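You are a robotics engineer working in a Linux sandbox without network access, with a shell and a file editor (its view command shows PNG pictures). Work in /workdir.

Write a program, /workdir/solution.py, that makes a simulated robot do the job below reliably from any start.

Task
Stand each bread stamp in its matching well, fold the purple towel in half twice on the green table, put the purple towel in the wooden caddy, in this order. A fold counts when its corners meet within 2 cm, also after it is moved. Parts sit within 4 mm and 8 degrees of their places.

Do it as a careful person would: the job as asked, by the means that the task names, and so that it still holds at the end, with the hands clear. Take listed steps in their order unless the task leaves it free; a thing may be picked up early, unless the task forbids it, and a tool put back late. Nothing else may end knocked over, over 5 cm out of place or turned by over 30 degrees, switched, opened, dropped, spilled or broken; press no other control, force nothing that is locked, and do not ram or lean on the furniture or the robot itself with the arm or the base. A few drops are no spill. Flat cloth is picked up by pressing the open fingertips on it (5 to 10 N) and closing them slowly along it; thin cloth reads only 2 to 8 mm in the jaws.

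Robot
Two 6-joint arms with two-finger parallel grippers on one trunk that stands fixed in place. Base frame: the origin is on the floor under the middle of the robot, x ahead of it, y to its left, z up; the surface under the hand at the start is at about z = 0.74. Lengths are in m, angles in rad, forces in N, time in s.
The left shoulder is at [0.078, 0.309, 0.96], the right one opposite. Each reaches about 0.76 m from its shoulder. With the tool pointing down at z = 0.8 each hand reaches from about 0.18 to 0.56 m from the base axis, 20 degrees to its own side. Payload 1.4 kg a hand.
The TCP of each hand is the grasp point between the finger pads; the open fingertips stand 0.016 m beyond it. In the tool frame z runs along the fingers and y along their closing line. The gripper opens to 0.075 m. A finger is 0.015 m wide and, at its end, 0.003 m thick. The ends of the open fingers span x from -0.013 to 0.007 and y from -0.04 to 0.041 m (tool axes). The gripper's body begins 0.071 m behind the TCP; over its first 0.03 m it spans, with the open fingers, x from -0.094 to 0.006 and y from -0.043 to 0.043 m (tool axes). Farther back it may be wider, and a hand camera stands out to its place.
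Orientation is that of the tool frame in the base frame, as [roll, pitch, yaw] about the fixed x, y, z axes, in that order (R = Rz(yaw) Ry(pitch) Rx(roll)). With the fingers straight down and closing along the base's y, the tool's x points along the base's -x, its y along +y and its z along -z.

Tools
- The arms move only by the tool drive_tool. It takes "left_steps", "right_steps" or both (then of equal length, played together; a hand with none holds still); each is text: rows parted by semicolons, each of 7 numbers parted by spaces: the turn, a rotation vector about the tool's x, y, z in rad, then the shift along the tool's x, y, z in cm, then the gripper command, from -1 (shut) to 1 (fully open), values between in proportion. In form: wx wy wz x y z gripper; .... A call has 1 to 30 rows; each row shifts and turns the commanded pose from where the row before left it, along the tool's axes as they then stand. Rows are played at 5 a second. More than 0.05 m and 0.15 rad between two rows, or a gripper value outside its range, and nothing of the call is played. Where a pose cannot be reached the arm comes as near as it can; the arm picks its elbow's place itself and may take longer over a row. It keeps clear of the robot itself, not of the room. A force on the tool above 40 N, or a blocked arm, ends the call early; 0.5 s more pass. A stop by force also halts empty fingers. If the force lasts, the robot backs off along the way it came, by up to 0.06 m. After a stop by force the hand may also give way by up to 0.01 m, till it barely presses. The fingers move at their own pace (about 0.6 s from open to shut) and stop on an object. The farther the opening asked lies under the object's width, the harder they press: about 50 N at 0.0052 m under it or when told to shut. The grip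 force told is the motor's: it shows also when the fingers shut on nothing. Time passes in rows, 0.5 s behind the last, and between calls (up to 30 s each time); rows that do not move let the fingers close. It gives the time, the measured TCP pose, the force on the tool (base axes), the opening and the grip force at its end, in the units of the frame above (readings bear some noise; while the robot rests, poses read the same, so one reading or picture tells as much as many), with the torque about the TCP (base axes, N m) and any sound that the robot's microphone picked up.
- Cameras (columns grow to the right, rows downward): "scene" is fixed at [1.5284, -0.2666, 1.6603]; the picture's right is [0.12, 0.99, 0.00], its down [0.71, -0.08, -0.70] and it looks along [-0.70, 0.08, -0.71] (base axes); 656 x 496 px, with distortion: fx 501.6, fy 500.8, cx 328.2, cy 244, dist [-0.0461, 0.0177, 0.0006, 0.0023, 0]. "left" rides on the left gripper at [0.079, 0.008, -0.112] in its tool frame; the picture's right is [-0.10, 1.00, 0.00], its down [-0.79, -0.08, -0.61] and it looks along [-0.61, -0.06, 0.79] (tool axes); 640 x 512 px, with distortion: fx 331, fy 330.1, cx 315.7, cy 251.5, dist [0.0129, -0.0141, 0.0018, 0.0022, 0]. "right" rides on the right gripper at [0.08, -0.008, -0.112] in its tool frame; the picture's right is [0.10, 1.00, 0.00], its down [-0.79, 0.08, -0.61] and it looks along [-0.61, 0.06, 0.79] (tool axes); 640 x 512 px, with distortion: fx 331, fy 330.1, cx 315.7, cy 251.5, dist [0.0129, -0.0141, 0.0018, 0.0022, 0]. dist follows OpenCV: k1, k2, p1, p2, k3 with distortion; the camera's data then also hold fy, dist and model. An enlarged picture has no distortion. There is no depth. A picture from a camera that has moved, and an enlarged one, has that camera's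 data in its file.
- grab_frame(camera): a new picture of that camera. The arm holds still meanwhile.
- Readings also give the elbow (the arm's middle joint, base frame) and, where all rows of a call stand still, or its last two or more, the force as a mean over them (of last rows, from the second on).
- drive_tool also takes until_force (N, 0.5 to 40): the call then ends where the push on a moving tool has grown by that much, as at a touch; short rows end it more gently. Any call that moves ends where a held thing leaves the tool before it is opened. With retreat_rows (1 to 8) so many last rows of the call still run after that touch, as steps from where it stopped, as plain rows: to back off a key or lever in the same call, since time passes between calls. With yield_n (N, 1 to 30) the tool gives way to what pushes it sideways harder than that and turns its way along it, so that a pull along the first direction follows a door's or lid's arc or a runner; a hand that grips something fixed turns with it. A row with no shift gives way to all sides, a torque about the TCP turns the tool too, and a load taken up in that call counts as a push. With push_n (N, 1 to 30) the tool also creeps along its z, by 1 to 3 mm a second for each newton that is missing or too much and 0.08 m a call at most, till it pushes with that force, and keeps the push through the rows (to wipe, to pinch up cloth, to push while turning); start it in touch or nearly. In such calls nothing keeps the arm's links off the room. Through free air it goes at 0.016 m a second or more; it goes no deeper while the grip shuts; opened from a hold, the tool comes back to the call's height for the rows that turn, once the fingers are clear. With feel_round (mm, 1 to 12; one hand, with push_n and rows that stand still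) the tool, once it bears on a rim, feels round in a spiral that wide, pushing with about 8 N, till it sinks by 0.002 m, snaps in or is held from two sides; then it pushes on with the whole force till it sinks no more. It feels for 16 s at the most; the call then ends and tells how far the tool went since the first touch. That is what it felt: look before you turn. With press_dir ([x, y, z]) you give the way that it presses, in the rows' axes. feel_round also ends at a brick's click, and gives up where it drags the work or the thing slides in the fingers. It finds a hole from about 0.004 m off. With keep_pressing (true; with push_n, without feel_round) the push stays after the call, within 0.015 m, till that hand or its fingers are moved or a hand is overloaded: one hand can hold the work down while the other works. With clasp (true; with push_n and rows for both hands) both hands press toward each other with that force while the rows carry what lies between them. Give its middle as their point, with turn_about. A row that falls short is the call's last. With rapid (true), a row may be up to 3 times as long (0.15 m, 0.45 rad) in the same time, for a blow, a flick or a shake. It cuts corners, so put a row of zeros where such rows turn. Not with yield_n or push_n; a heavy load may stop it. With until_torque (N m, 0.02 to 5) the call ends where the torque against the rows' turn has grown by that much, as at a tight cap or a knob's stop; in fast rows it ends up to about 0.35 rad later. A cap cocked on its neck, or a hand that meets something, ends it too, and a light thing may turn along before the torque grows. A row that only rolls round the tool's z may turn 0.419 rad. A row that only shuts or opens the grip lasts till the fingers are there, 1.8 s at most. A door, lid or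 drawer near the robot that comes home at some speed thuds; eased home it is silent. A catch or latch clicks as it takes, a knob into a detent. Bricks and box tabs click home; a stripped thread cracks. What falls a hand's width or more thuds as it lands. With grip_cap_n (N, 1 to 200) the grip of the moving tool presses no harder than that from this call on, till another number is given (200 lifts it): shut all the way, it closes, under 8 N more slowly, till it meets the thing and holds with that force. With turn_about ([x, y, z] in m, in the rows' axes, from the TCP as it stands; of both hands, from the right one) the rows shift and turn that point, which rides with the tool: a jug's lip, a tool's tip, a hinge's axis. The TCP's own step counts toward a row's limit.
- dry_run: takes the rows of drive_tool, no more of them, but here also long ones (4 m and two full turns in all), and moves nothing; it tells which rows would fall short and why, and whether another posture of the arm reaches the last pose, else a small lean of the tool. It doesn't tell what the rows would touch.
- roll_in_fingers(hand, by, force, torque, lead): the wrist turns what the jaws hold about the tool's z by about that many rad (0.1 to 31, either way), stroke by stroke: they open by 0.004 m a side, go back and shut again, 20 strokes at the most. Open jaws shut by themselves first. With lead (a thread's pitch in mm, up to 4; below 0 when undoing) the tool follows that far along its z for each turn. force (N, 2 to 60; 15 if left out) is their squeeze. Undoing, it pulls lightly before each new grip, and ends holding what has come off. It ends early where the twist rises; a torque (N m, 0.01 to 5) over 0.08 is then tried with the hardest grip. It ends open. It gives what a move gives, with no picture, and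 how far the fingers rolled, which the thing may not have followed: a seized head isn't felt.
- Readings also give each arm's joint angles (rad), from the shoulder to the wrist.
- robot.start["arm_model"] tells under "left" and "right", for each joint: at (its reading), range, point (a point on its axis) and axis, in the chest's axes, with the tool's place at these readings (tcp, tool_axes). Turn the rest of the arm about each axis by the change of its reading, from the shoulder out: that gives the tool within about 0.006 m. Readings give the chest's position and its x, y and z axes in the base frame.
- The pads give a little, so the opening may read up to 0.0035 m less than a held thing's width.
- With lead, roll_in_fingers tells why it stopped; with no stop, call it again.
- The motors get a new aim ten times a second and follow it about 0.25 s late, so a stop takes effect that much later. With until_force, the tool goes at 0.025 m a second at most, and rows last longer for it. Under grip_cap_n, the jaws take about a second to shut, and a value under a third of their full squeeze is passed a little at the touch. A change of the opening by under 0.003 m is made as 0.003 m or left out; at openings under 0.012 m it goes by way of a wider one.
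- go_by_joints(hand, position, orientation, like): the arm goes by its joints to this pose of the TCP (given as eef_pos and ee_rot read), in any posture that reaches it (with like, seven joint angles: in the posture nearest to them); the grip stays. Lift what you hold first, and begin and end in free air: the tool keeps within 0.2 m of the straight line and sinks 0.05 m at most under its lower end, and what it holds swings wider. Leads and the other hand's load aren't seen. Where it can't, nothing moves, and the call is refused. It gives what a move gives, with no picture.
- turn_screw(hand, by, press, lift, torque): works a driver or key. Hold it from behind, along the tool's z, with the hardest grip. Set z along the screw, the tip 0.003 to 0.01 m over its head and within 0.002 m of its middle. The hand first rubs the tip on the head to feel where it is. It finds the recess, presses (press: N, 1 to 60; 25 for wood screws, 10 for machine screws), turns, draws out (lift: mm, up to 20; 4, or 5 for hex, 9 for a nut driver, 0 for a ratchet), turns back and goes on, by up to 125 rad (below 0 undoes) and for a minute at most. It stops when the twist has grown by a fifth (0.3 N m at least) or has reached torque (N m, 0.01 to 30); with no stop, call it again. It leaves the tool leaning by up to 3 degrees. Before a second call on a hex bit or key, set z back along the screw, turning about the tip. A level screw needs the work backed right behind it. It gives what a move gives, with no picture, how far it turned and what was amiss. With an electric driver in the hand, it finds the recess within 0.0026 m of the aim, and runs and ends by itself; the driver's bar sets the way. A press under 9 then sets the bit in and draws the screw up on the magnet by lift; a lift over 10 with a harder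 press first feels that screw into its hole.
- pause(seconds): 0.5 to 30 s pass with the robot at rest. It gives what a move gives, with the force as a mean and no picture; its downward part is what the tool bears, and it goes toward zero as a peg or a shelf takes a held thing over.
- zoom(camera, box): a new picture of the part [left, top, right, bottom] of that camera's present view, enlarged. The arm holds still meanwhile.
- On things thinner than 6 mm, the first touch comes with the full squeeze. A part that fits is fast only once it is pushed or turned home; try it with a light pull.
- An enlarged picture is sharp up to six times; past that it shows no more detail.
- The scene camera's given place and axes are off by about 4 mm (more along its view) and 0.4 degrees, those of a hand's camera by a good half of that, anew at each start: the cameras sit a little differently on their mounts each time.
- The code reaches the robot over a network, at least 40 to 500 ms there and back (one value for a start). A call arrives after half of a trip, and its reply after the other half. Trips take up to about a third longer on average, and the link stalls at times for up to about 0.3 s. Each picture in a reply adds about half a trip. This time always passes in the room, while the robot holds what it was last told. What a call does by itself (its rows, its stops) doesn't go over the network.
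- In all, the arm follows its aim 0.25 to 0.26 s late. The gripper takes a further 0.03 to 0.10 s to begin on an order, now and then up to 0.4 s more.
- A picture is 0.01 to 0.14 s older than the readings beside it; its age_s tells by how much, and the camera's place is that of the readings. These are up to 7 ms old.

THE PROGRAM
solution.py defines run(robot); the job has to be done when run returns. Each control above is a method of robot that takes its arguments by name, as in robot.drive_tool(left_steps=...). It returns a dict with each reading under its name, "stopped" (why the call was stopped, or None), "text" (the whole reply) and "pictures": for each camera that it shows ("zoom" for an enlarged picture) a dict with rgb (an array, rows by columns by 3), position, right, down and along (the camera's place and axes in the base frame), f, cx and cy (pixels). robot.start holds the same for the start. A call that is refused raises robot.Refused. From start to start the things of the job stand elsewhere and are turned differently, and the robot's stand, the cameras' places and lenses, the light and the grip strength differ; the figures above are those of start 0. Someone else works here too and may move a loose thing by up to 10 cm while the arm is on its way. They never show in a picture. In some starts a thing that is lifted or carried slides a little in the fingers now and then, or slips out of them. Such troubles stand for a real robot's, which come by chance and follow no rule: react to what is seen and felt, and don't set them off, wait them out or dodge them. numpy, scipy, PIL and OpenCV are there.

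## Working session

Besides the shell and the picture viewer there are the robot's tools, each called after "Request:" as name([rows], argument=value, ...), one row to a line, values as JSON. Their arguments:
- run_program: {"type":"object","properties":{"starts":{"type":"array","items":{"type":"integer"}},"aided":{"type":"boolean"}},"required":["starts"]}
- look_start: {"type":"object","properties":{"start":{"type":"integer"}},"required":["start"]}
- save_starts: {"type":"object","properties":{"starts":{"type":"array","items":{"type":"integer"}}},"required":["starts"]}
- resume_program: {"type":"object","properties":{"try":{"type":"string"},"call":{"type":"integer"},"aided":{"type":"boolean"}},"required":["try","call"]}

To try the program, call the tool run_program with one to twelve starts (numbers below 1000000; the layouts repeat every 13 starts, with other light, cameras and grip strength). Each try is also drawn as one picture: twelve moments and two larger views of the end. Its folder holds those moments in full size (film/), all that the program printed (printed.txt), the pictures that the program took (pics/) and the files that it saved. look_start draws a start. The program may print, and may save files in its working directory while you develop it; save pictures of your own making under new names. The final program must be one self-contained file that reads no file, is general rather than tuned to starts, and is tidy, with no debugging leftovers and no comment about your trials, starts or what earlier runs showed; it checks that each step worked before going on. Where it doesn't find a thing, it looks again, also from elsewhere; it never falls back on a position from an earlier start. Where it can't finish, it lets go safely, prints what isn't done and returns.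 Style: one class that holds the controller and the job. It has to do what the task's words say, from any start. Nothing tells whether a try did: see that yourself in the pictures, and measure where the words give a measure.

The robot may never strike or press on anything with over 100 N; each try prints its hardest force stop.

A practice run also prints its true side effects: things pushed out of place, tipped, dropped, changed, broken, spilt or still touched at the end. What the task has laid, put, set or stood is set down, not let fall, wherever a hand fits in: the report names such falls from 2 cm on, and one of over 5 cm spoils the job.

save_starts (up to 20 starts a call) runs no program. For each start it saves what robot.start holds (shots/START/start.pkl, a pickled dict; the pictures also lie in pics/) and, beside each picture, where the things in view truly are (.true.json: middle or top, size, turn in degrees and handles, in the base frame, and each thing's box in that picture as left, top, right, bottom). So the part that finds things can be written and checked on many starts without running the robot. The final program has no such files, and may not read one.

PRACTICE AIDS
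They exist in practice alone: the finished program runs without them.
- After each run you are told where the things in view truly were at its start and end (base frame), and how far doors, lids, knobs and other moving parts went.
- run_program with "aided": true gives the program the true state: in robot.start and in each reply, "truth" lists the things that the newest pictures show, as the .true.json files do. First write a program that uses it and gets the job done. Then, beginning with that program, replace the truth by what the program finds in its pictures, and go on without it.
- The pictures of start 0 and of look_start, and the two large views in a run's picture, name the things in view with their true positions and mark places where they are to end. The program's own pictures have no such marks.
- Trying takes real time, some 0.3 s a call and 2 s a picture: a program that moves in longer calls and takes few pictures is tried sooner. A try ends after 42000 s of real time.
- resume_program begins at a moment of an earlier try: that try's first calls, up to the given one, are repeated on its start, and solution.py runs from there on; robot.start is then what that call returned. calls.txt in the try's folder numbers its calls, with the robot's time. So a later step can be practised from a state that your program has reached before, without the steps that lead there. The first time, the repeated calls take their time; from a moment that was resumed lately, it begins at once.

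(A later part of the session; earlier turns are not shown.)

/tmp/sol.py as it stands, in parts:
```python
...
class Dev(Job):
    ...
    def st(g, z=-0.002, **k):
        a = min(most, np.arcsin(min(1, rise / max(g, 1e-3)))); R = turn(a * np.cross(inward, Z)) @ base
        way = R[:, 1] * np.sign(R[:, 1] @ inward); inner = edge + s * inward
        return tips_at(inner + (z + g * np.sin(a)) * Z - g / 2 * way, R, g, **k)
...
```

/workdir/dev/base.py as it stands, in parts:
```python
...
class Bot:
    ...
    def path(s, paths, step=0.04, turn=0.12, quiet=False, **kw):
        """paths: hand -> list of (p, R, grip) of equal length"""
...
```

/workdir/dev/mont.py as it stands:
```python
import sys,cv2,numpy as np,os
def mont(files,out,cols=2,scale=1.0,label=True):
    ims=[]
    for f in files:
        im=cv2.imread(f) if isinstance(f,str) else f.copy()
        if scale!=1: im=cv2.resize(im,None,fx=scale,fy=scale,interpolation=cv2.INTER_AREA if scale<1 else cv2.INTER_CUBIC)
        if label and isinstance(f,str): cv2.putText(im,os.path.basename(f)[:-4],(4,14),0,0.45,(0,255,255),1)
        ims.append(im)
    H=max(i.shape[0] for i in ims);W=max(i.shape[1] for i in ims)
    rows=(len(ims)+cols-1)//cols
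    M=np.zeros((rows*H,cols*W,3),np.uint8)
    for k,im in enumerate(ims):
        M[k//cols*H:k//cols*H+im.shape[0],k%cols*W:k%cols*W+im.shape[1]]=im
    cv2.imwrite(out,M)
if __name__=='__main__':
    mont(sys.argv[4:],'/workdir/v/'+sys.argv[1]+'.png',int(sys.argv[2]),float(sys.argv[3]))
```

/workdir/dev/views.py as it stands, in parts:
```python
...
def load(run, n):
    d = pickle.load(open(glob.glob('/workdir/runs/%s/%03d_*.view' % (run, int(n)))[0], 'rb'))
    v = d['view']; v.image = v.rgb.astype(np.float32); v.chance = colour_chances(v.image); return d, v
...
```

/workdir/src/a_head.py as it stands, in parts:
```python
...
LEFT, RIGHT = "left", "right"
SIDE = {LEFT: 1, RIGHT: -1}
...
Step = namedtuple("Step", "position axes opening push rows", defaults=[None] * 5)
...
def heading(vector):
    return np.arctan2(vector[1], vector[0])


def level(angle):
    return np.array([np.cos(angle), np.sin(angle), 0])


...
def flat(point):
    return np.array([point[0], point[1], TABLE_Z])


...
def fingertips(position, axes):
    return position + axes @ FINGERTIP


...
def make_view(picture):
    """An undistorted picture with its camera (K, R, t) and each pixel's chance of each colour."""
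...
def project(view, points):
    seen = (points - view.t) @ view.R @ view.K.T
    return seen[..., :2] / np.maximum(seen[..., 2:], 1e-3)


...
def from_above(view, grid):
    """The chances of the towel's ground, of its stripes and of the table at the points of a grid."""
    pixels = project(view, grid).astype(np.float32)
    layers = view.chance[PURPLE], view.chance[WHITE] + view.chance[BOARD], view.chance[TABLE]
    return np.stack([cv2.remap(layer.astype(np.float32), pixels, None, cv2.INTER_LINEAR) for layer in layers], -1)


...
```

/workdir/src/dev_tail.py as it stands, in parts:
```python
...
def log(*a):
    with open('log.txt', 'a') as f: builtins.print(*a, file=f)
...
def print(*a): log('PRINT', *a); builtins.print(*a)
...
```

```bash
cd /workdir; python - <<'E'
import sys; sys.argv=['x']; sys.path.insert(0,'dev')
from views import *
import json, os
np.set_printoptions(precision=2, suppress=True, linewidth=170)
tiles=[]
for n in list(range(20))+list(range(100,120)):
    s=pickle.load(open(f'shots/{n}/start.pkl','rb')); v=make_view(s['pictures']['scene'])
    T=json.load(open(f'shots/{n}/pics/000_scene.true.json')); T=T if isinstance(T,list) else T.get('things',T)
    c=np.array([t for t in T if t['name']=='wooden caddy' and 'centre' in t][0]['centre']); corner=flat(c+[-0.2,-0.72,0])
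    pts=np.array([corner,corner+[0.4,0,0],corner+[0,1.2,0],corner+[0.55,1.2,0]])
    print(n,n%13,v.t,v.image.shape,round(v.K[0,0]),project(v,pts).round().astype(int).tolist())
    if n>=100: tiles.append(cv2.resize(s['pictures']['scene']['rgb'],(300,228),interpolation=cv2.INTER_AREA))
cv2.imwrite('v/a.png',np.vstack([np.hstack(tiles[i:i+5]) for i in range(0,20,5)])[...,::-1])
E
```

```text
0 0 [ 1.53 -0.27  1.66] (496, 656, 3) 502 [[160, 175], [141, 275], [544, 148], [639, 277]]
1 1 [ 1.43 -0.27  1.74] (496, 656, 3) 437 [[135, 187], [145, 286], [464, 114], [555, 218]]
2 2 [ 1.28 -0.18  1.9 ] (496, 656, 3) 438 [[145, 179], [155, 287], [480, 109], [557, 235]]
3 3 [ 1.19 -0.46  1.85] (496, 656, 3) 395 [[192, 207], [242, 305], [469, 82], [571, 175]]
4 4 [ 1.59 -0.2   1.56] (496, 656, 3) 519 [[154, 179], [133, 273], [549, 150], [657, 270]]
5 5 [1.67 0.35 1.53] (496, 656, 3) 446 [[237, 210], [175, 265], [578, 267], [611, 405]]
6 6 [1.35 0.16 1.87] (496, 656, 3) 477 [[216, 166], [158, 253], [578, 245], [583, 421]]
7 7 [ 1.47 -0.47  1.58] (496, 656, 3) 428 [[133, 200], [162, 290], [442, 112], [551, 186]]
8 8 [ 1.5  -0.26  1.66] (496, 656, 3) 463 [[149, 181], [147, 279], [499, 129], [596, 237]]
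9 9 [ 1.58 -0.28  1.6 ] (496, 656, 3) 477 [[153, 182], [148, 277], [513, 135], [618, 242]]
10 10 [ 1.61 -0.17  1.61] (496, 656, 3) 514 [[160, 176], [138, 273], [553, 153], [654, 280]]
11 11 [ 1.39 -0.42  1.75] (496, 656, 3) 406 [[150, 201], [185, 296], [443, 99], [541, 185]]
12 12 [ 1.11 -0.53  1.88] (496, 656, 3) 385 [[154, 232], [221, 321], [404, 69], [509, 146]]
13 0 [1.61 0.1  1.57] (496, 656, 3) 460 [[226, 197], [169, 262], [580, 243], [628, 384]]
14 1 [ 1.58 -0.24  1.56] (496, 656, 3) 495 [[139, 183], [127, 277], [513, 140], [620, 246]]
15 2 [0.96 0.76 1.87] (496, 656, 3) 524 [[315, 107], [205, 146], [581, 404], [371, 548]]
16 3 [1.56 0.29 1.7 ] (496, 656, 3) 462 [[226, 195], [167, 266], [578, 258], [604, 417]]
17 4 [ 1.11 -0.56  1.84] (496, 656, 3) 390 [[156, 239], [230, 326], [401, 72], [511, 141]]
18 5 [ 1.96 -0.25  1.68] (496, 656, 3) 641 [[136, 199], [128, 285], [529, 160], [629, 263]]
19 6 [1.34 0.67 1.64] (496, 656, 3) 452 [[273, 182], [189, 223], [580, 327], [486, 485]]
100 9 [1.35 0.15 1.91] (496, 656, 3) 487 [[205, 175], [151, 271], [578, 243], [593, 424]]
101 10 [ 1.5  -0.4   1.65] (496, 656, 3) 412 [[147, 204], [168, 294], [449, 124], [548, 207]]
102 11 [ 1.65 -0.    1.6 ] (496, 656, 3) 501 [[190, 186], [147, 269], [575, 199], [654, 337]]
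103 12 [1.55 0.19 1.65] (496, 656, 3) 459 [[228, 191], [168, 258], [578, 250], [607, 402]]
104 0 [ 1.31 -0.39  1.85] (496, 656, 3) 411 [[152, 193], [174, 293], [459, 105], [546, 210]]
105 1 [ 1.64 -0.01  1.53] (496, 656, 3) 487 [[191, 190], [148, 266], [565, 200], [648, 324]]
106 2 [ 1.49 -0.15  1.71] (496, 656, 3) 494 [[156, 171], [139, 274], [535, 142], [623, 275]]
107 3 [ 1.47 -0.33  1.7 ] (496, 656, 3) 425 [[151, 190], [171, 286], [465, 110], [564, 203]]
108 4 [ 1.39 -0.23  1.79] (496, 656, 3) 441 [[146, 181], [152, 283], [481, 116], [567, 230]]
109 5 [ 1.39 -0.42  1.73] (496, 656, 3) 405 [[151, 203], [189, 296], [440, 96], [541, 178]]
110 6 [ 1.52 -0.2   1.68] (496, 656, 3) 506 [[161, 172], [139, 274], [548, 149], [640, 283]]
111 7 [ 1.62 -0.01  1.56] (496, 656, 3) 488 [[191, 187], [149, 266], [566, 196], [648, 324]]
112 8 [1.46 0.11 1.78] (496, 656, 3) 490 [[200, 168], [151, 258], [578, 212], [617, 376]]
113 9 [ 1.9  -0.38  1.73] (496, 656, 3) 641 [[126, 198], [130, 291], [516, 143], [623, 245]]
114 10 [ 1.59 -0.26  1.62] (496, 656, 3) 474 [[153, 186], [146, 281], [511, 141], [613, 249]]
115 11 [ 0.88 -0.81  1.75] (496, 656, 3) 378 [[209, 292], [326, 356], [377, 85], [498, 123]]
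116 12 [1.24 0.39 1.89] (496, 656, 3) 462 [[253, 151], [177, 218], [579, 302], [514, 478]]
117 0 [ 1.36 -0.03  1.87] (496, 656, 3) 510 [[184, 156], [141, 262], [580, 193], [619, 370]]
118 1 [ 1.52 -0.04  1.7 ] (496, 656, 3) 520 [[167, 169], [131, 269], [566, 169], [644, 318]]
119 2 [1.43 0.11 1.8 ] (496, 656, 3) 492 [[199, 165], [149, 258], [578, 210], [613, 378]]
```

View /workdir/v/a.png

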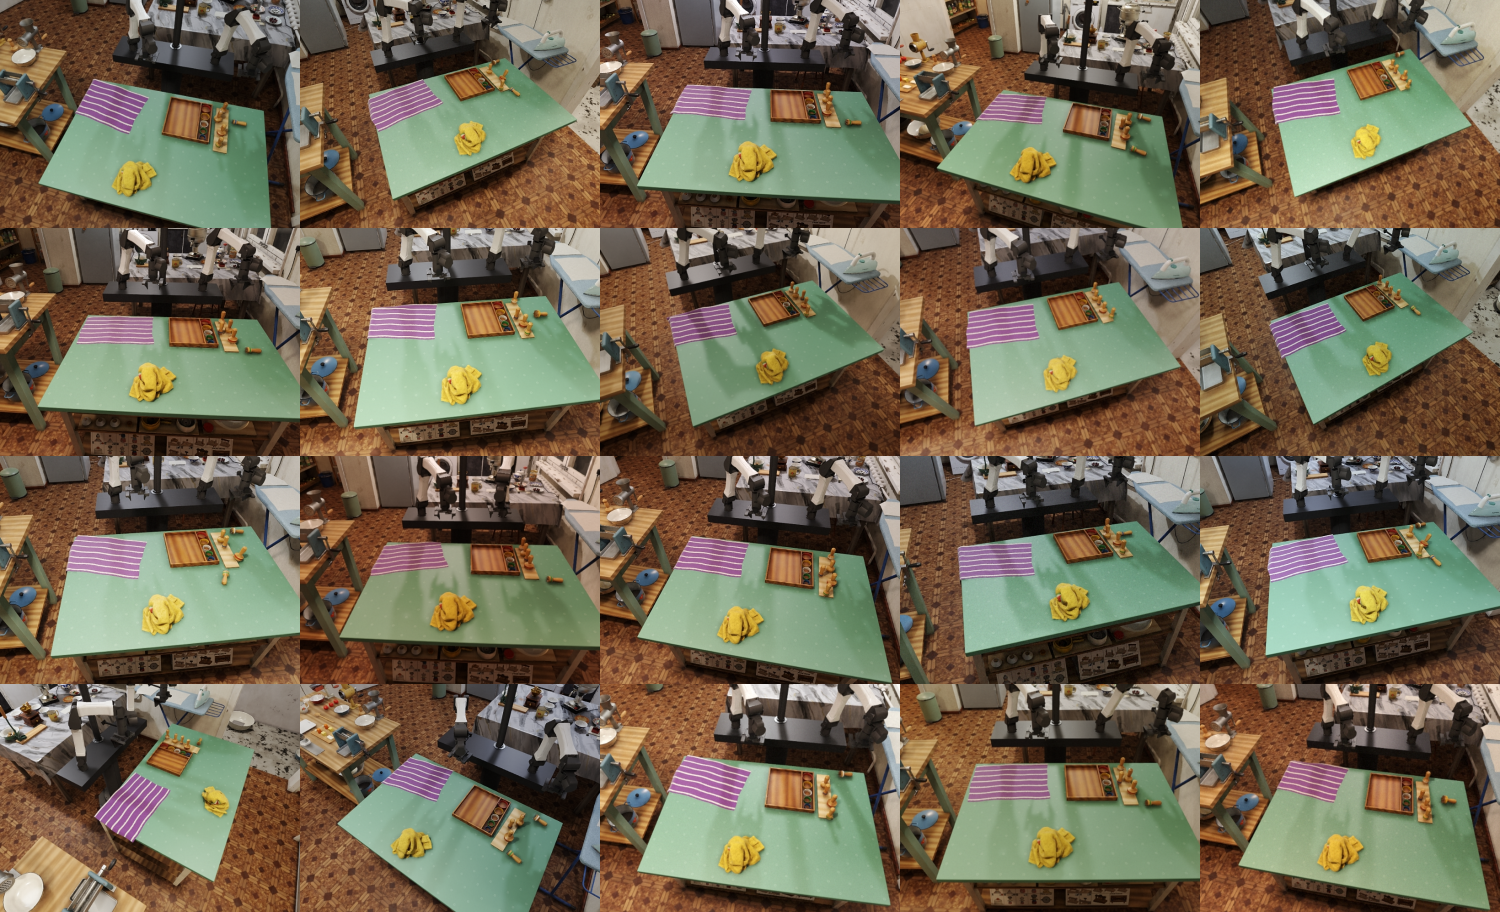

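```bash
cd /workdir; cat dev/stripes.py; sed -n '/fold_lengthwise/,$p' runs/135_start1007/log.txt | cut -c1-150 | grep -v 'routes\|kind'; ls runs/135_start1007/*.view | tail -28 | tr '\n' ' ' | sed 's#runs/135_start100./##g'
```

```text
import sys, pickle, glob, numpy as np, cv2
sys.path.insert(0, '/workdir')
from solution import *
np.set_printoptions(precision=1, suppress=True, linewidth=170)
tiles=[]
for r in sys.argv[1:]:
    fs = sorted(glob.glob(r + '/*_left.view') + glob.glob(r + '/*_right.view'))
    row=[]
    for f in fs[:2] + fs[-2:]:
        d = pickle.load(open(f,'rb')); v = d['view']; v.image = v.rgb.astype(np.float32); v.chance = colour_chances(v.image)
        # tool pose from the camera
        st = pickle.load(open(sorted(glob.glob(r + '/*_state.pkl'))[0], 'rb')); e = st['error'][v.hand]
        p, A = pose_of(v.hand, v.joints + e[JOINTS]); p = p + e[BASE]; tip = fingertips(p, A)
        across = level(heading(A[:, 1])); across *= np.sign(across[0]); along = np.cross(Z, across)
        u, w = np.arange(-0.19, 0.19, 0.0005), np.arange(-0.08, 0.08, 0.0005)
        G = flat(tip) + 0.001 * Z + w[:, None, None] * along + u[:, None] * across
        px = project(v, G).astype(np.float32)
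        im = cv2.remap(v.rgb, px, None, cv2.INTER_LINEAR); seen = from_above(v, G)
        band = abs(w - 0.015) < 0.012
        prof = seen[band, :, 1].mean(0)
        lab = np.cumsum(np.diff(np.r_[0, prof > 0.35]) == 1) * (prof > 0.35)
        cs = np.array([(u * prof)[lab == k].sum() / prof[lab == k].sum() for k in range(1, lab.max() + 1) if (lab == k).sum() > 4]) * 1000
        print(f[5:], 'tip h %.0f' % (1000 * (tip[2] - TABLE_Z)), cs)
        im[:, len(u) // 2] = 255, 255, 0; row.append(cv2.resize(im[::-1], None, fx=0.52, fy=0.52))
    tiles.append(np.hstack(row))
cv2.imwrite('/workdir/v/a.png', np.vstack(tiles)[..., ::-1])
===== fold_lengthwise 132 t 208.0 real 447
  note #133 lean 3.1416
  note #133 slide [ 0.  0. -1.] jaws [0.1957 0.9807 0.    ] shift [-0.07    0.0937  0.    ] angle 0
  note #139 lean 0.42
  note #141 shift [-0.008 -0.006  0.   ] score 0.9125000238418579
  note #142 shift [-0.003  0.004  0.   ] score 0.9070000052452087
  note #143 misses [[ 0.002   0.0032  0.    ]
 [-0.0021 -0.0009  0.    ]]
  note #145 w [0.0019 0.0023] grip [35.1 34.4]
  note #147 w [0.0019 0.0019] grip [34.4 35. ]
===== fold_across 150 t 245.1 real 582
  note #153 rough [ 0.3584 -0.5129  0.74  ] side [ 0.2823 -0.4693  0.74  ] hem [ 0.3529 -0.5027  0.74  ] edge [ 0.3529 -0.5838  0.74  ]
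  note #153 length 0.465 breadth 0.1546 angle 0.0458 short 0.0986 aside -0.0108
  note #153 slide [ 0.  0. -1.] jaws [1. 0. 0.] shift [ 0.0055 -0.0982  0.    ] angle 0.0458
  note #156 lack 0.001
  note #161 rough [ 0.374  -0.6072  0.74  ] side [ 0.296  -0.5684  0.74  ] hem [ 0.3685 -0.5982  0.74  ] edge [ 0.3685 -0.5832  0.74  ]
  note #161 length 0.465 breadth 0.1548 angle -0.016 short 0.0025 aside 0.0048
0.3700000000000001 #163 r t 265.8 [ 0.3624 -0.5653  0.7472] err [2.5 0.3 1.4] [-0.4  0.   0.3] dq [ 7. -2. -5.  0.  4.  4.] F [-5.1, 8.2, 1.9] w 0.071
  note #167 bite 0.015 aside 0.075 tail [ 0.2923 -0.1376  0.74  ] end [ 0.3675 -0.1464  0.74  ] w 0.0027
  note #168 miss [ 0.0038 -0.0014  0.0186] w 0.0027
===== stow_towel 171 t 281.8 real 696
  note #172 length 0.2278 breadth 0.1767 miss [-0.0441 -0.1363  0.    ] angle 1.645
  note #172 slide [ 0.  0. -1.] jaws [0.5507 0.8347 0.    ] shift [0.0441 0.1363 0.    ] angle 1.705
  note #178 length 0.2294 breadth 0.1792 miss [-0.0067 -0.005   0.    ] angle -0.0831
  note #181 rough [ 0.2931 -0.1248  0.74  ] side [ 0.3411 -0.2205  0.74  ] hem [ 0.2948 -0.1691  0.74  ] edge [ 0.2657 -0.1691  0.74  ]
  note #181 length 0.2296 breadth 0.1791 angle -0.0824 short 0.0466 aside 0.0145
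  note #181 slide [ 0.3894  0.     -0.9211] jaws [0. 1. 0.] shift [-0.0425  0.0042  0.    ] angle -0.0824
  note #184 lack 0.0123
  note #185 lack 0.002
  note #186 lack -0.0014
  note #191 rough [ 0.2455 -0.1096  0.74  ] side [ 0.2834 -0.208   0.74  ] hem [ 0.2496 -0.1522  0.74  ] edge [ 0.2691 -0.1522  0.74  ]
  note #191 length 0.2348 breadth 0.1821 angle 0.0214 short -0.0021 aside -0.0007
  note #192 caddy_share 0.94 moved [0.     0.0001 0.    ] shift [ 0 -2] score 0.7745000123977661
0.27 #194 l t 327.8 [ 0.2871 -0.1465  0.7485] err [-2.2 -1.5  3.9] [-0.2  0.9  0.2] dq [  1.  -9. -10.  25. -13.  12.] F [-0.8, 0.4, 0.2] w 0.0718 0.8
  note #203 length 0.2485 breadth 0.1835 miss [-0.0188  0.0058  0.    ] angle 0.1067 jut [0.0141 0.0144]
  note #203 slide [ 0.  0. -1.] jaws [0.5507 0.8347 0.    ] shift [ 0.0188 -0.0058  0.    ] angle 0.1174
  note #209 length 0.255 breadth 0.1868 miss [-0.0102  0.0068  0.    ] angle 0.0834 jut [0.007  0.0146]
  note #209 slide [ 0.  0. -1.] jaws [0.4646 0.8855 0.    ] shift [ 0.0102 -0.0068  0.    ] angle 0.0917
  note #215 length 0.2553 breadth 0.1851 miss [-0.0079  0.0071  0.    ] angle 0.0573 jut [0.0026 0.0108]
===== stand_stamps 215 t 376.0 real 1051
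  note #216 caddy_share 0.9122 moved [-0.0002  0.0001  0.    ] shift [0 0] score 0.7835000157356262
  note #218 caddy 0.8957 count 352 values [0.0079 0.0049 0.0019 0.0007 0.0006 0.0014]
PRINT Done.
real 1068.8709099292755
120_left.view 122_left.view 127_left.view 129_scene.view 131_left.view 133_scene.view 139_scene.view 141_left.view 142_right.view 150_scene.view 151_scene.view 153_right.view 159_scene.view 161_right.view 167_scene.view 171_scene.view 172_scene.view 178_scene.view 179_scene.view 181_left.view 189_scene.view 191_left.view 192_scene.view 203_scene.view 209_scene.view 215_scene.view 216_scene.view 218_left.view 
```

```bash
cd /workdir; python dev/mont.py a 4 0.58 $(ls runs/135_start1007/pics/*.png | tail -22 | head -20); ls runs/135_start1007/pics/*.png | tail -22 | head -20 | xargs -n1 basename | tr '\n' ' '
```

```text
164_zoom.png 166_left.png 167_right.png 177_zoom.png 178_zoom.png 180_right.png 187_zoom.png 189_right.png 195_zoom.png 200_zoom.png 201_zoom.png 208_zoom.png 209_zoom.png 211_left.png 220_zoom.png 222_left.png 223_zoom.png 236_zoom.png 243_zoom.png 249_zoom.png 
```

View /workdir/v/a.png

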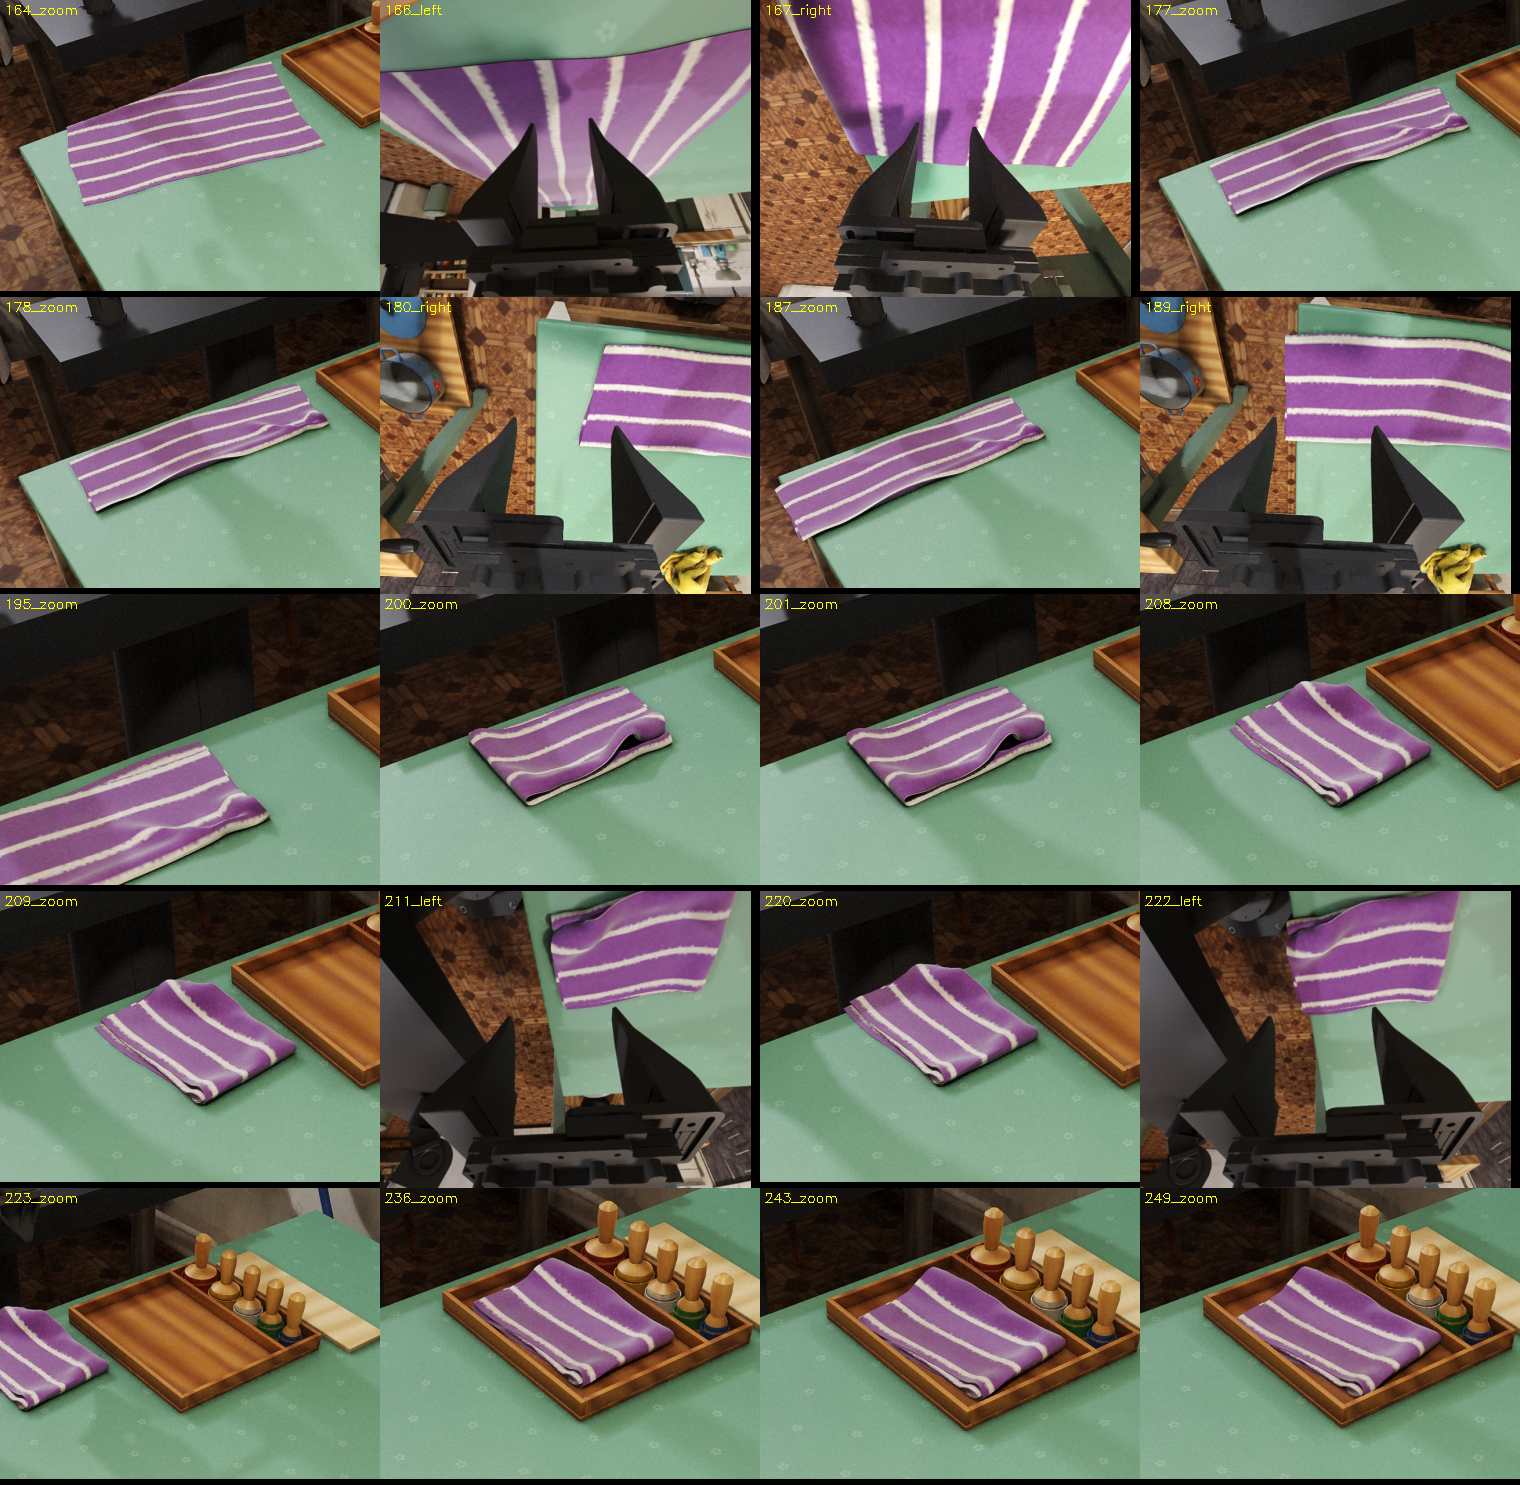

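```bash
cd /workdir; cat > dev/aim.py <<'E'
import sys, re; args=sys.argv[1:]; sys.argv=['x']; sys.path.insert(0,'/workdir/dev')
from views import *
np.set_printoptions(precision=1, suppress=True, linewidth=170)
tiles=[]
for r in args:
    L=open(f'/workdir/runs/{r}/log.txt').read()
    m=re.findall(r'note #(\d+) shift \[([^\]]*)\] score (\S+)',L)[-2:]
    if len(m)<2: continue
    res=re.findall(r'1-0, 2-3 (\[[^\]]*\] \[[^\]]*\])',L[L.rfind('note #%s shift'%m[1][0]):])
    row=[]
    for (n,sh,sc),hand in zip(m,SIDE):
        try:
            d,v=load(r,n); st=pickle.load(open(f'/workdir/runs/{r}/{int(m[0][0])-1:03d}_state.pkl','rb'))
        except Exception as e: print(r,'no data'); break
        g=Step(*st['goal'][hand]); spot=flat(fingertips(*g[:2]))+np.array(sh.split(),float)
        across=level(heading(g.axes[:,1])); across*=np.sign(across[0]); along=np.cross(Z,across)
        u,w=np.arange(-0.19,0.19,0.0005),np.arange(-0.08,0.08,0.0005)
        G=spot+0.001*Z+w[:,None,None]*along+u[:,None]*across
        im=cv2.remap(v.rgb,project(v,G).astype(np.float32),None,cv2.INTER_LINEAR); seen=from_above(v,G)
        prof=seen[abs(w-0.015)<0.012,:,1].mean(0)
        lab=np.cumsum(np.diff(np.r_[0,prof>0.35])==1)*(prof>0.35)
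        cs=np.array([(u*prof)[lab==k].sum()/prof[lab==k].sum() for k in range(1,lab.max()+1) if (lab==k).sum()>6])*1000
        print(r,hand,sh,cs,res[:1] if hand==RIGHT else '')
        im[:,len(u)//2]=255,255,0; im[len(w)//2]=255,255,0; row.append(cv2.resize(im[::-1],None,fx=0.5,fy=0.5))
    if len(row)==2: tiles.append(np.hstack(row))
if len(tiles)%2: tiles.append(tiles[0]*0)
cv2.imwrite('/workdir/v/a.png',np.vstack([np.hstack(tiles[i:i+2]) for i in range(0,len(tiles),2)])[...,::-1])
E
python dev/aim.py $(ls runs | awk -F_ '$1>=84')
```

```text
087_start1 left -0.005 -0.004  0.    [-106.6  -53.9   -1.5   50.3  101.2  152. ] 
087_start1 right -0.002  0.005  0.    [-107.9  -56.8   -6.3   43.4   92.3  140.9] ['[-8 -5  2] [ 2 -8  2]']
087_start3 left -0.004 -0.002  0.    [-105.   -51.7   -0.1   51.1  101.6  152.3] 
087_start3 right 0.002 0.002 0.    [-49.4  -6.8  42.9  92.  140.9] []
090_start1 left -0.004 -0.004  0.    [-106.9  -54.    -1.5   50.3  101.3  152. ] 
090_start1 right -0.001  0.005  0.    [-107.5  -56.4   -6.    43.9   92.8  141.3] ['[-8 -6  3] [ 2 -7  2]']
090_start3 left -0.003 -0.     0.    [-155.1 -103.1  -51.5   -0.1   50.8  100.9  151.3] 
090_start3 right 0.001 0.002 0.    [-110.6  -58.    -6.4   43.4   92.5  141.3] []
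092_start3 left -0.004 -0.003  0.    [-154.3 -103.   -51.5    0.    51.4  102.   153. ] 
092_start3 right -0.     0.005  0.    [-120.  -110.4  -57.5   -6.7   43.1   91.9  140.6] ['[-9 -5  2] [ 2 -7  1]']
092_start6 left -0.006 -0.009  0.    [-159.2 -107.4  -54.    -0.7   52.1  104.3  156.1] 
092_start6 right -0.003  0.002  0.    [-106.8  -57.4   -6.7   43.    91.5  139.9] ['[-8 -6  2] [ 1 -6  2]']
092_start9 left -0.002 -0.006  0.    [-158.6 -106.7  -54.    -1.2   51.4  103.1  154.5] 
092_start9 right -0.009  0.007  0.    [-118.1 -106.9  -56.    -5.7   43.3   91.4  139.2] ['[-9 -8  2] [ 2 -6  2]']
093_start3 left -0.003 -0.003  0.    [-155.2 -103.7  -52.2   -0.8   50.5  100.9  151.6] 
093_start3 right 0.002 0.004 0.    [-110.8  -57.6   -6.9   42.8   91.7  140.4] []
093_start6 left -0.007 -0.008  0.    [-107.7  -54.4   -1.1   51.7  103.5  155.4] 
093_start6 right -0.004  0.002  0.    [-106.5  -57.4   -6.7   43.    91.6  140.1] ['[12 -4  3] [-5 -2  2]']
093_start9 left -0.002 -0.005  0.    [-157.4 -106.2  -53.7   -1.2   50.9  102.2  153.7] 
093_start9 right -0.008  0.007  0.    [-118.3 -107.2  -56.8   -6.5   42.4   90.6  138.3] ['[21 -1  2] [1 0 2]']
116_start13 left -0.001 -0.009  0.    [-159.4 -105.9  -53.1   -0.1   52.5  104.6] 
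116_start13 right -0.01  -0.002  0.    [-57.2  -5.7  44.6  93.5 142.2] ['[-12  -7   2] [ 3 -4  2]']
117_start1004 left -0.005 -0.003  0.    [-154.4 -102.7  -51.5   -0.4   50.6  100.9  151.5] 
117_start1004 right -0.001  0.006  0.    [-110.1  -57.1   -6.7   42.6   91.1  136.8] ['[-7 -6  2] [ 2 -5  1]']
128_start1 left -0.004 -0.004  0.    [-106.9  -54.    -1.8   50.2  101.1  151.5] 
128_start1 right -0.002  0.005  0.    [-107.5  -56.6   -6.2   43.6   92.4  141. ] ['[-8 -5  2] [ 2 -6  2]']
129_start1 left -0.004 -0.005  0.    [-107.5  -54.4   -1.5   50.8  102.1  151.7] 
129_start1 right -0.002  0.005  0.    [-107.7  -56.8   -6.4   43.4   92.2  140.7] ['[-16  -1   1] [-11 -13   1]']
130_start1 left -0.005 -0.005  0.    [-106.5  -53.9   -1.6   50.2  101.1  151.6] 
130_start1 right -0.002  0.005  0.    [-107.9  -56.8   -6.4   43.4   92.2  140.8] ['[-8 -6  3] [ 2 -6  2]']
131_start1 left -0.005 -0.005  0.    [-106.5  -53.9   -1.6   50.2  101.1  151.6] 
131_start1 right -0.002  0.005  0.    [-107.9  -56.8   -6.4   43.4   92.2  140.8] ['[-12  -6   2] [ 4 -7  2]']
132_start1 left -0.005 -0.005  0.    [-106.5  -53.9   -1.5   50.3  101.2  152. ] 
132_start1 right -0.002  0.005  0.    [-107.7  -56.8   -6.4   43.4   92.2  140.8] ['[-9 -5  2] [ 1 -5  2]']Traceback (most recent call last):
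  File "/workdir/dev/aim.py", line 6, in <module>
    L=open(f'/workdir/runs/{r}/log.txt').read()
      ~~~~^^^^^^^^^^^^^^^^^^^^^^^^^^^^^^
FileNotFoundError: [Errno 2] No such file or directory: '/workdir/runs/134_start1002/log.txt'
```

View /workdir/v/a.png

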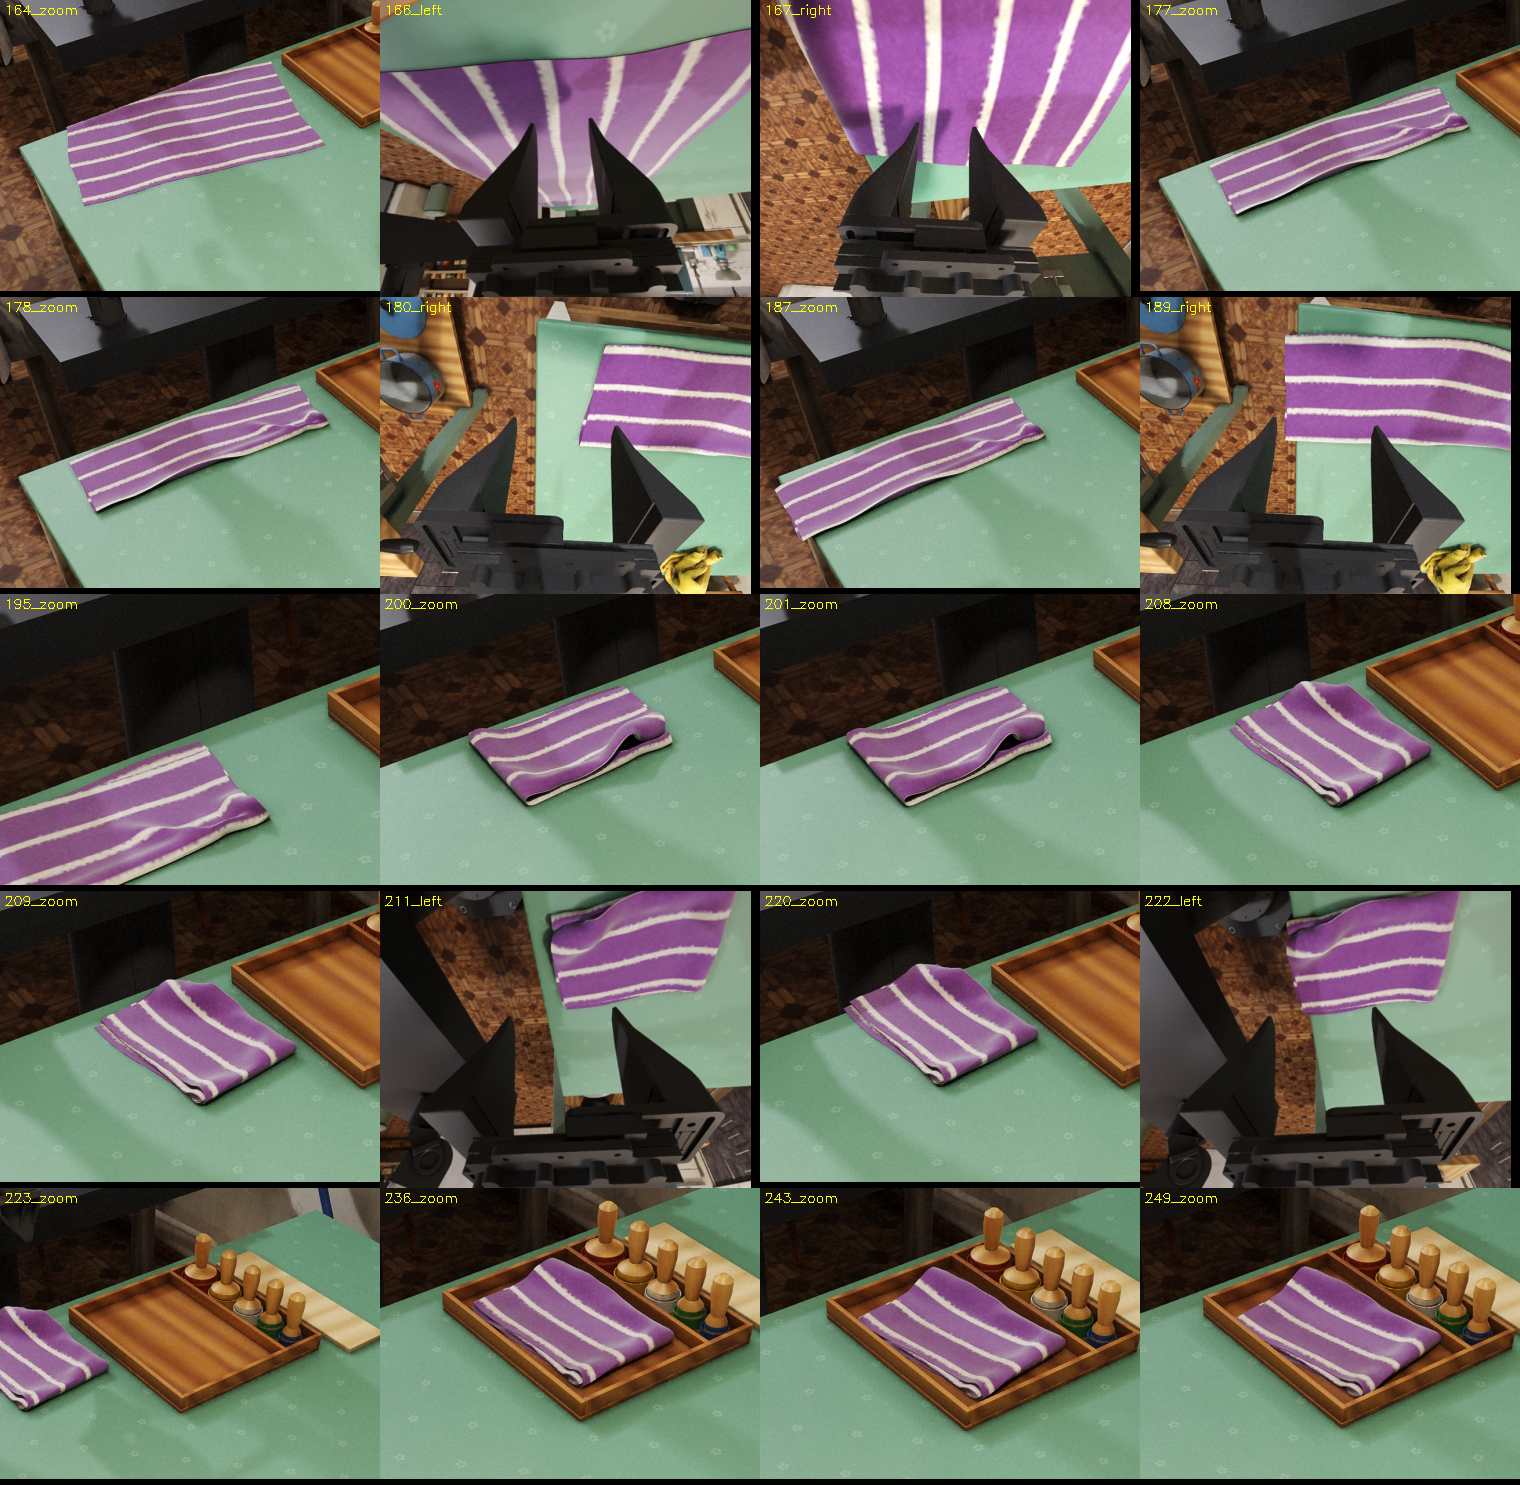

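```bash
cd /workdir; grep -h 'TRIAL\|RES pinch' runs/{128,129,130,131,132}_start1/log.txt | sed 's/np.float64//g'; cat >> dev/aim.py <<'E'
E
python - <<'E'
s=open('/workdir/dev/aim.py').read()
s=s.replace("        print(r,hand,sh,cs,","        band=seen[abs(w-0.015)<0.012].mean(0); cl=np.flatnonzero(band[:,0]+band[:,1]>0.5); ed=[round(1000*u[cl[0]],1) if band[cl[0]-4,2]>0.5 else None, round(1000*u[cl[-1]],1) if band[min(cl[-1]+4,len(u)-1),2]>0.5 else None]\n        print(r,hand,sh,*ed,cs,")
open('/workdir/dev/aim.py','w').write(s)
E
python dev/aim.py 090_start3 092_start6 092_start9 116_start13 117_start1004 128_start1 135_start1006 135_start1007
```

```text
TRIAL d=(0,0)
RES pinch [(-2.9), (-1.2)] [(-4.0), (-2.3)] [(61.7), (400.8)] [0.0021, 0.0021]
TRIAL d=(-3,3)
RES pinch [(-5.7), (1.9)] [(-6.1), (-0.3)] [(64.1), (399.9)] [0.0021, 0.0021]
TRIAL d=(3,-3)
RES pinch [(-0.7), (-4.1)] [(-2.4), (-4.8)] [(61.5), (403.0)] [0.0021, 0.0021]
TRIAL d=(6,-6)
RES pinch [(2.3), (-7.1)] [(-0.1), (-8.9)] [(62.6), (401.4)] [0.0021, 0.0021]
TRIAL d=(-6,6)
RES pinch [(-9.7), (4.9)] [(-13.0), (1.6)] [(59.4), (400.0)] [0.0018, 0.0021]
090_start3 left -0.003 -0.     0.    -159.5 166.5 [-155.1 -103.1  -51.5   -0.1   50.8  100.9  151.3] 
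090_start3 right 0.001 0.002 0.    None 155.5 [-110.6  -58.    -6.4   43.4   92.5  141.3] []
092_start6 left -0.006 -0.009  0.    None None [-159.2 -107.4  -54.    -0.7   52.1  104.3  156.1] 
092_start6 right -0.003  0.002  0.    None 154.5 [-106.8  -57.4   -6.7   43.    91.5  139.9] ['[-8 -6  2] [ 1 -6  2]']
092_start9 left -0.002 -0.006  0.    None None [-158.6 -106.7  -54.    -1.2   51.4  103.1  154.5] 
092_start9 right -0.009  0.007  0.    None 153.5 [-118.1 -106.9  -56.    -5.7   43.3   91.4  139.2] ['[-9 -8  2] [ 2 -6  2]']
116_start13 left -0.001 -0.009  0.    None None [-159.4 -105.9  -53.1   -0.1   52.5  104.6] 
116_start13 right -0.01  -0.002  0.    None 156.5 [-57.2  -5.7  44.6  93.5 142.2] ['[-12  -7   2] [ 3 -4  2]']
117_start1004 left -0.005 -0.003  0.    None None [-154.4 -102.7  -51.5   -0.4   50.6  100.9  151.5] 
117_start1004 right -0.001  0.006  0.    None 153.5 [-110.1  -57.1   -6.7   42.6   91.1  136.8] ['[-7 -6  2] [ 2 -5  1]']
128_start1 left -0.004 -0.004  0.    None None [-106.9  -54.    -1.8   50.2  101.1  151.5] 
128_start1 right -0.002  0.005  0.    None 155.0 [-107.5  -56.6   -6.2   43.6   92.4  141. ] ['[-8 -5  2] [ 2 -6  2]']
135_start1006 left -0.005 -0.004  0.    None None [-107.2   -1.9   49.5  100.4  151. ] 
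135_start1006 right -0.005  0.006  0.    None 151.5 [-106.1  -56.    -6.7   42.    89.6  137.3] []
135_start1007 left -0.008 -0.006  0.    None None [-106.2  -52.9    0.3   53.1  105.   156.8] 
135_start1007 right -0.003  0.004  0.    None 154.5 [-58.5  -7.3  42.6  91.4 140. ] []
```

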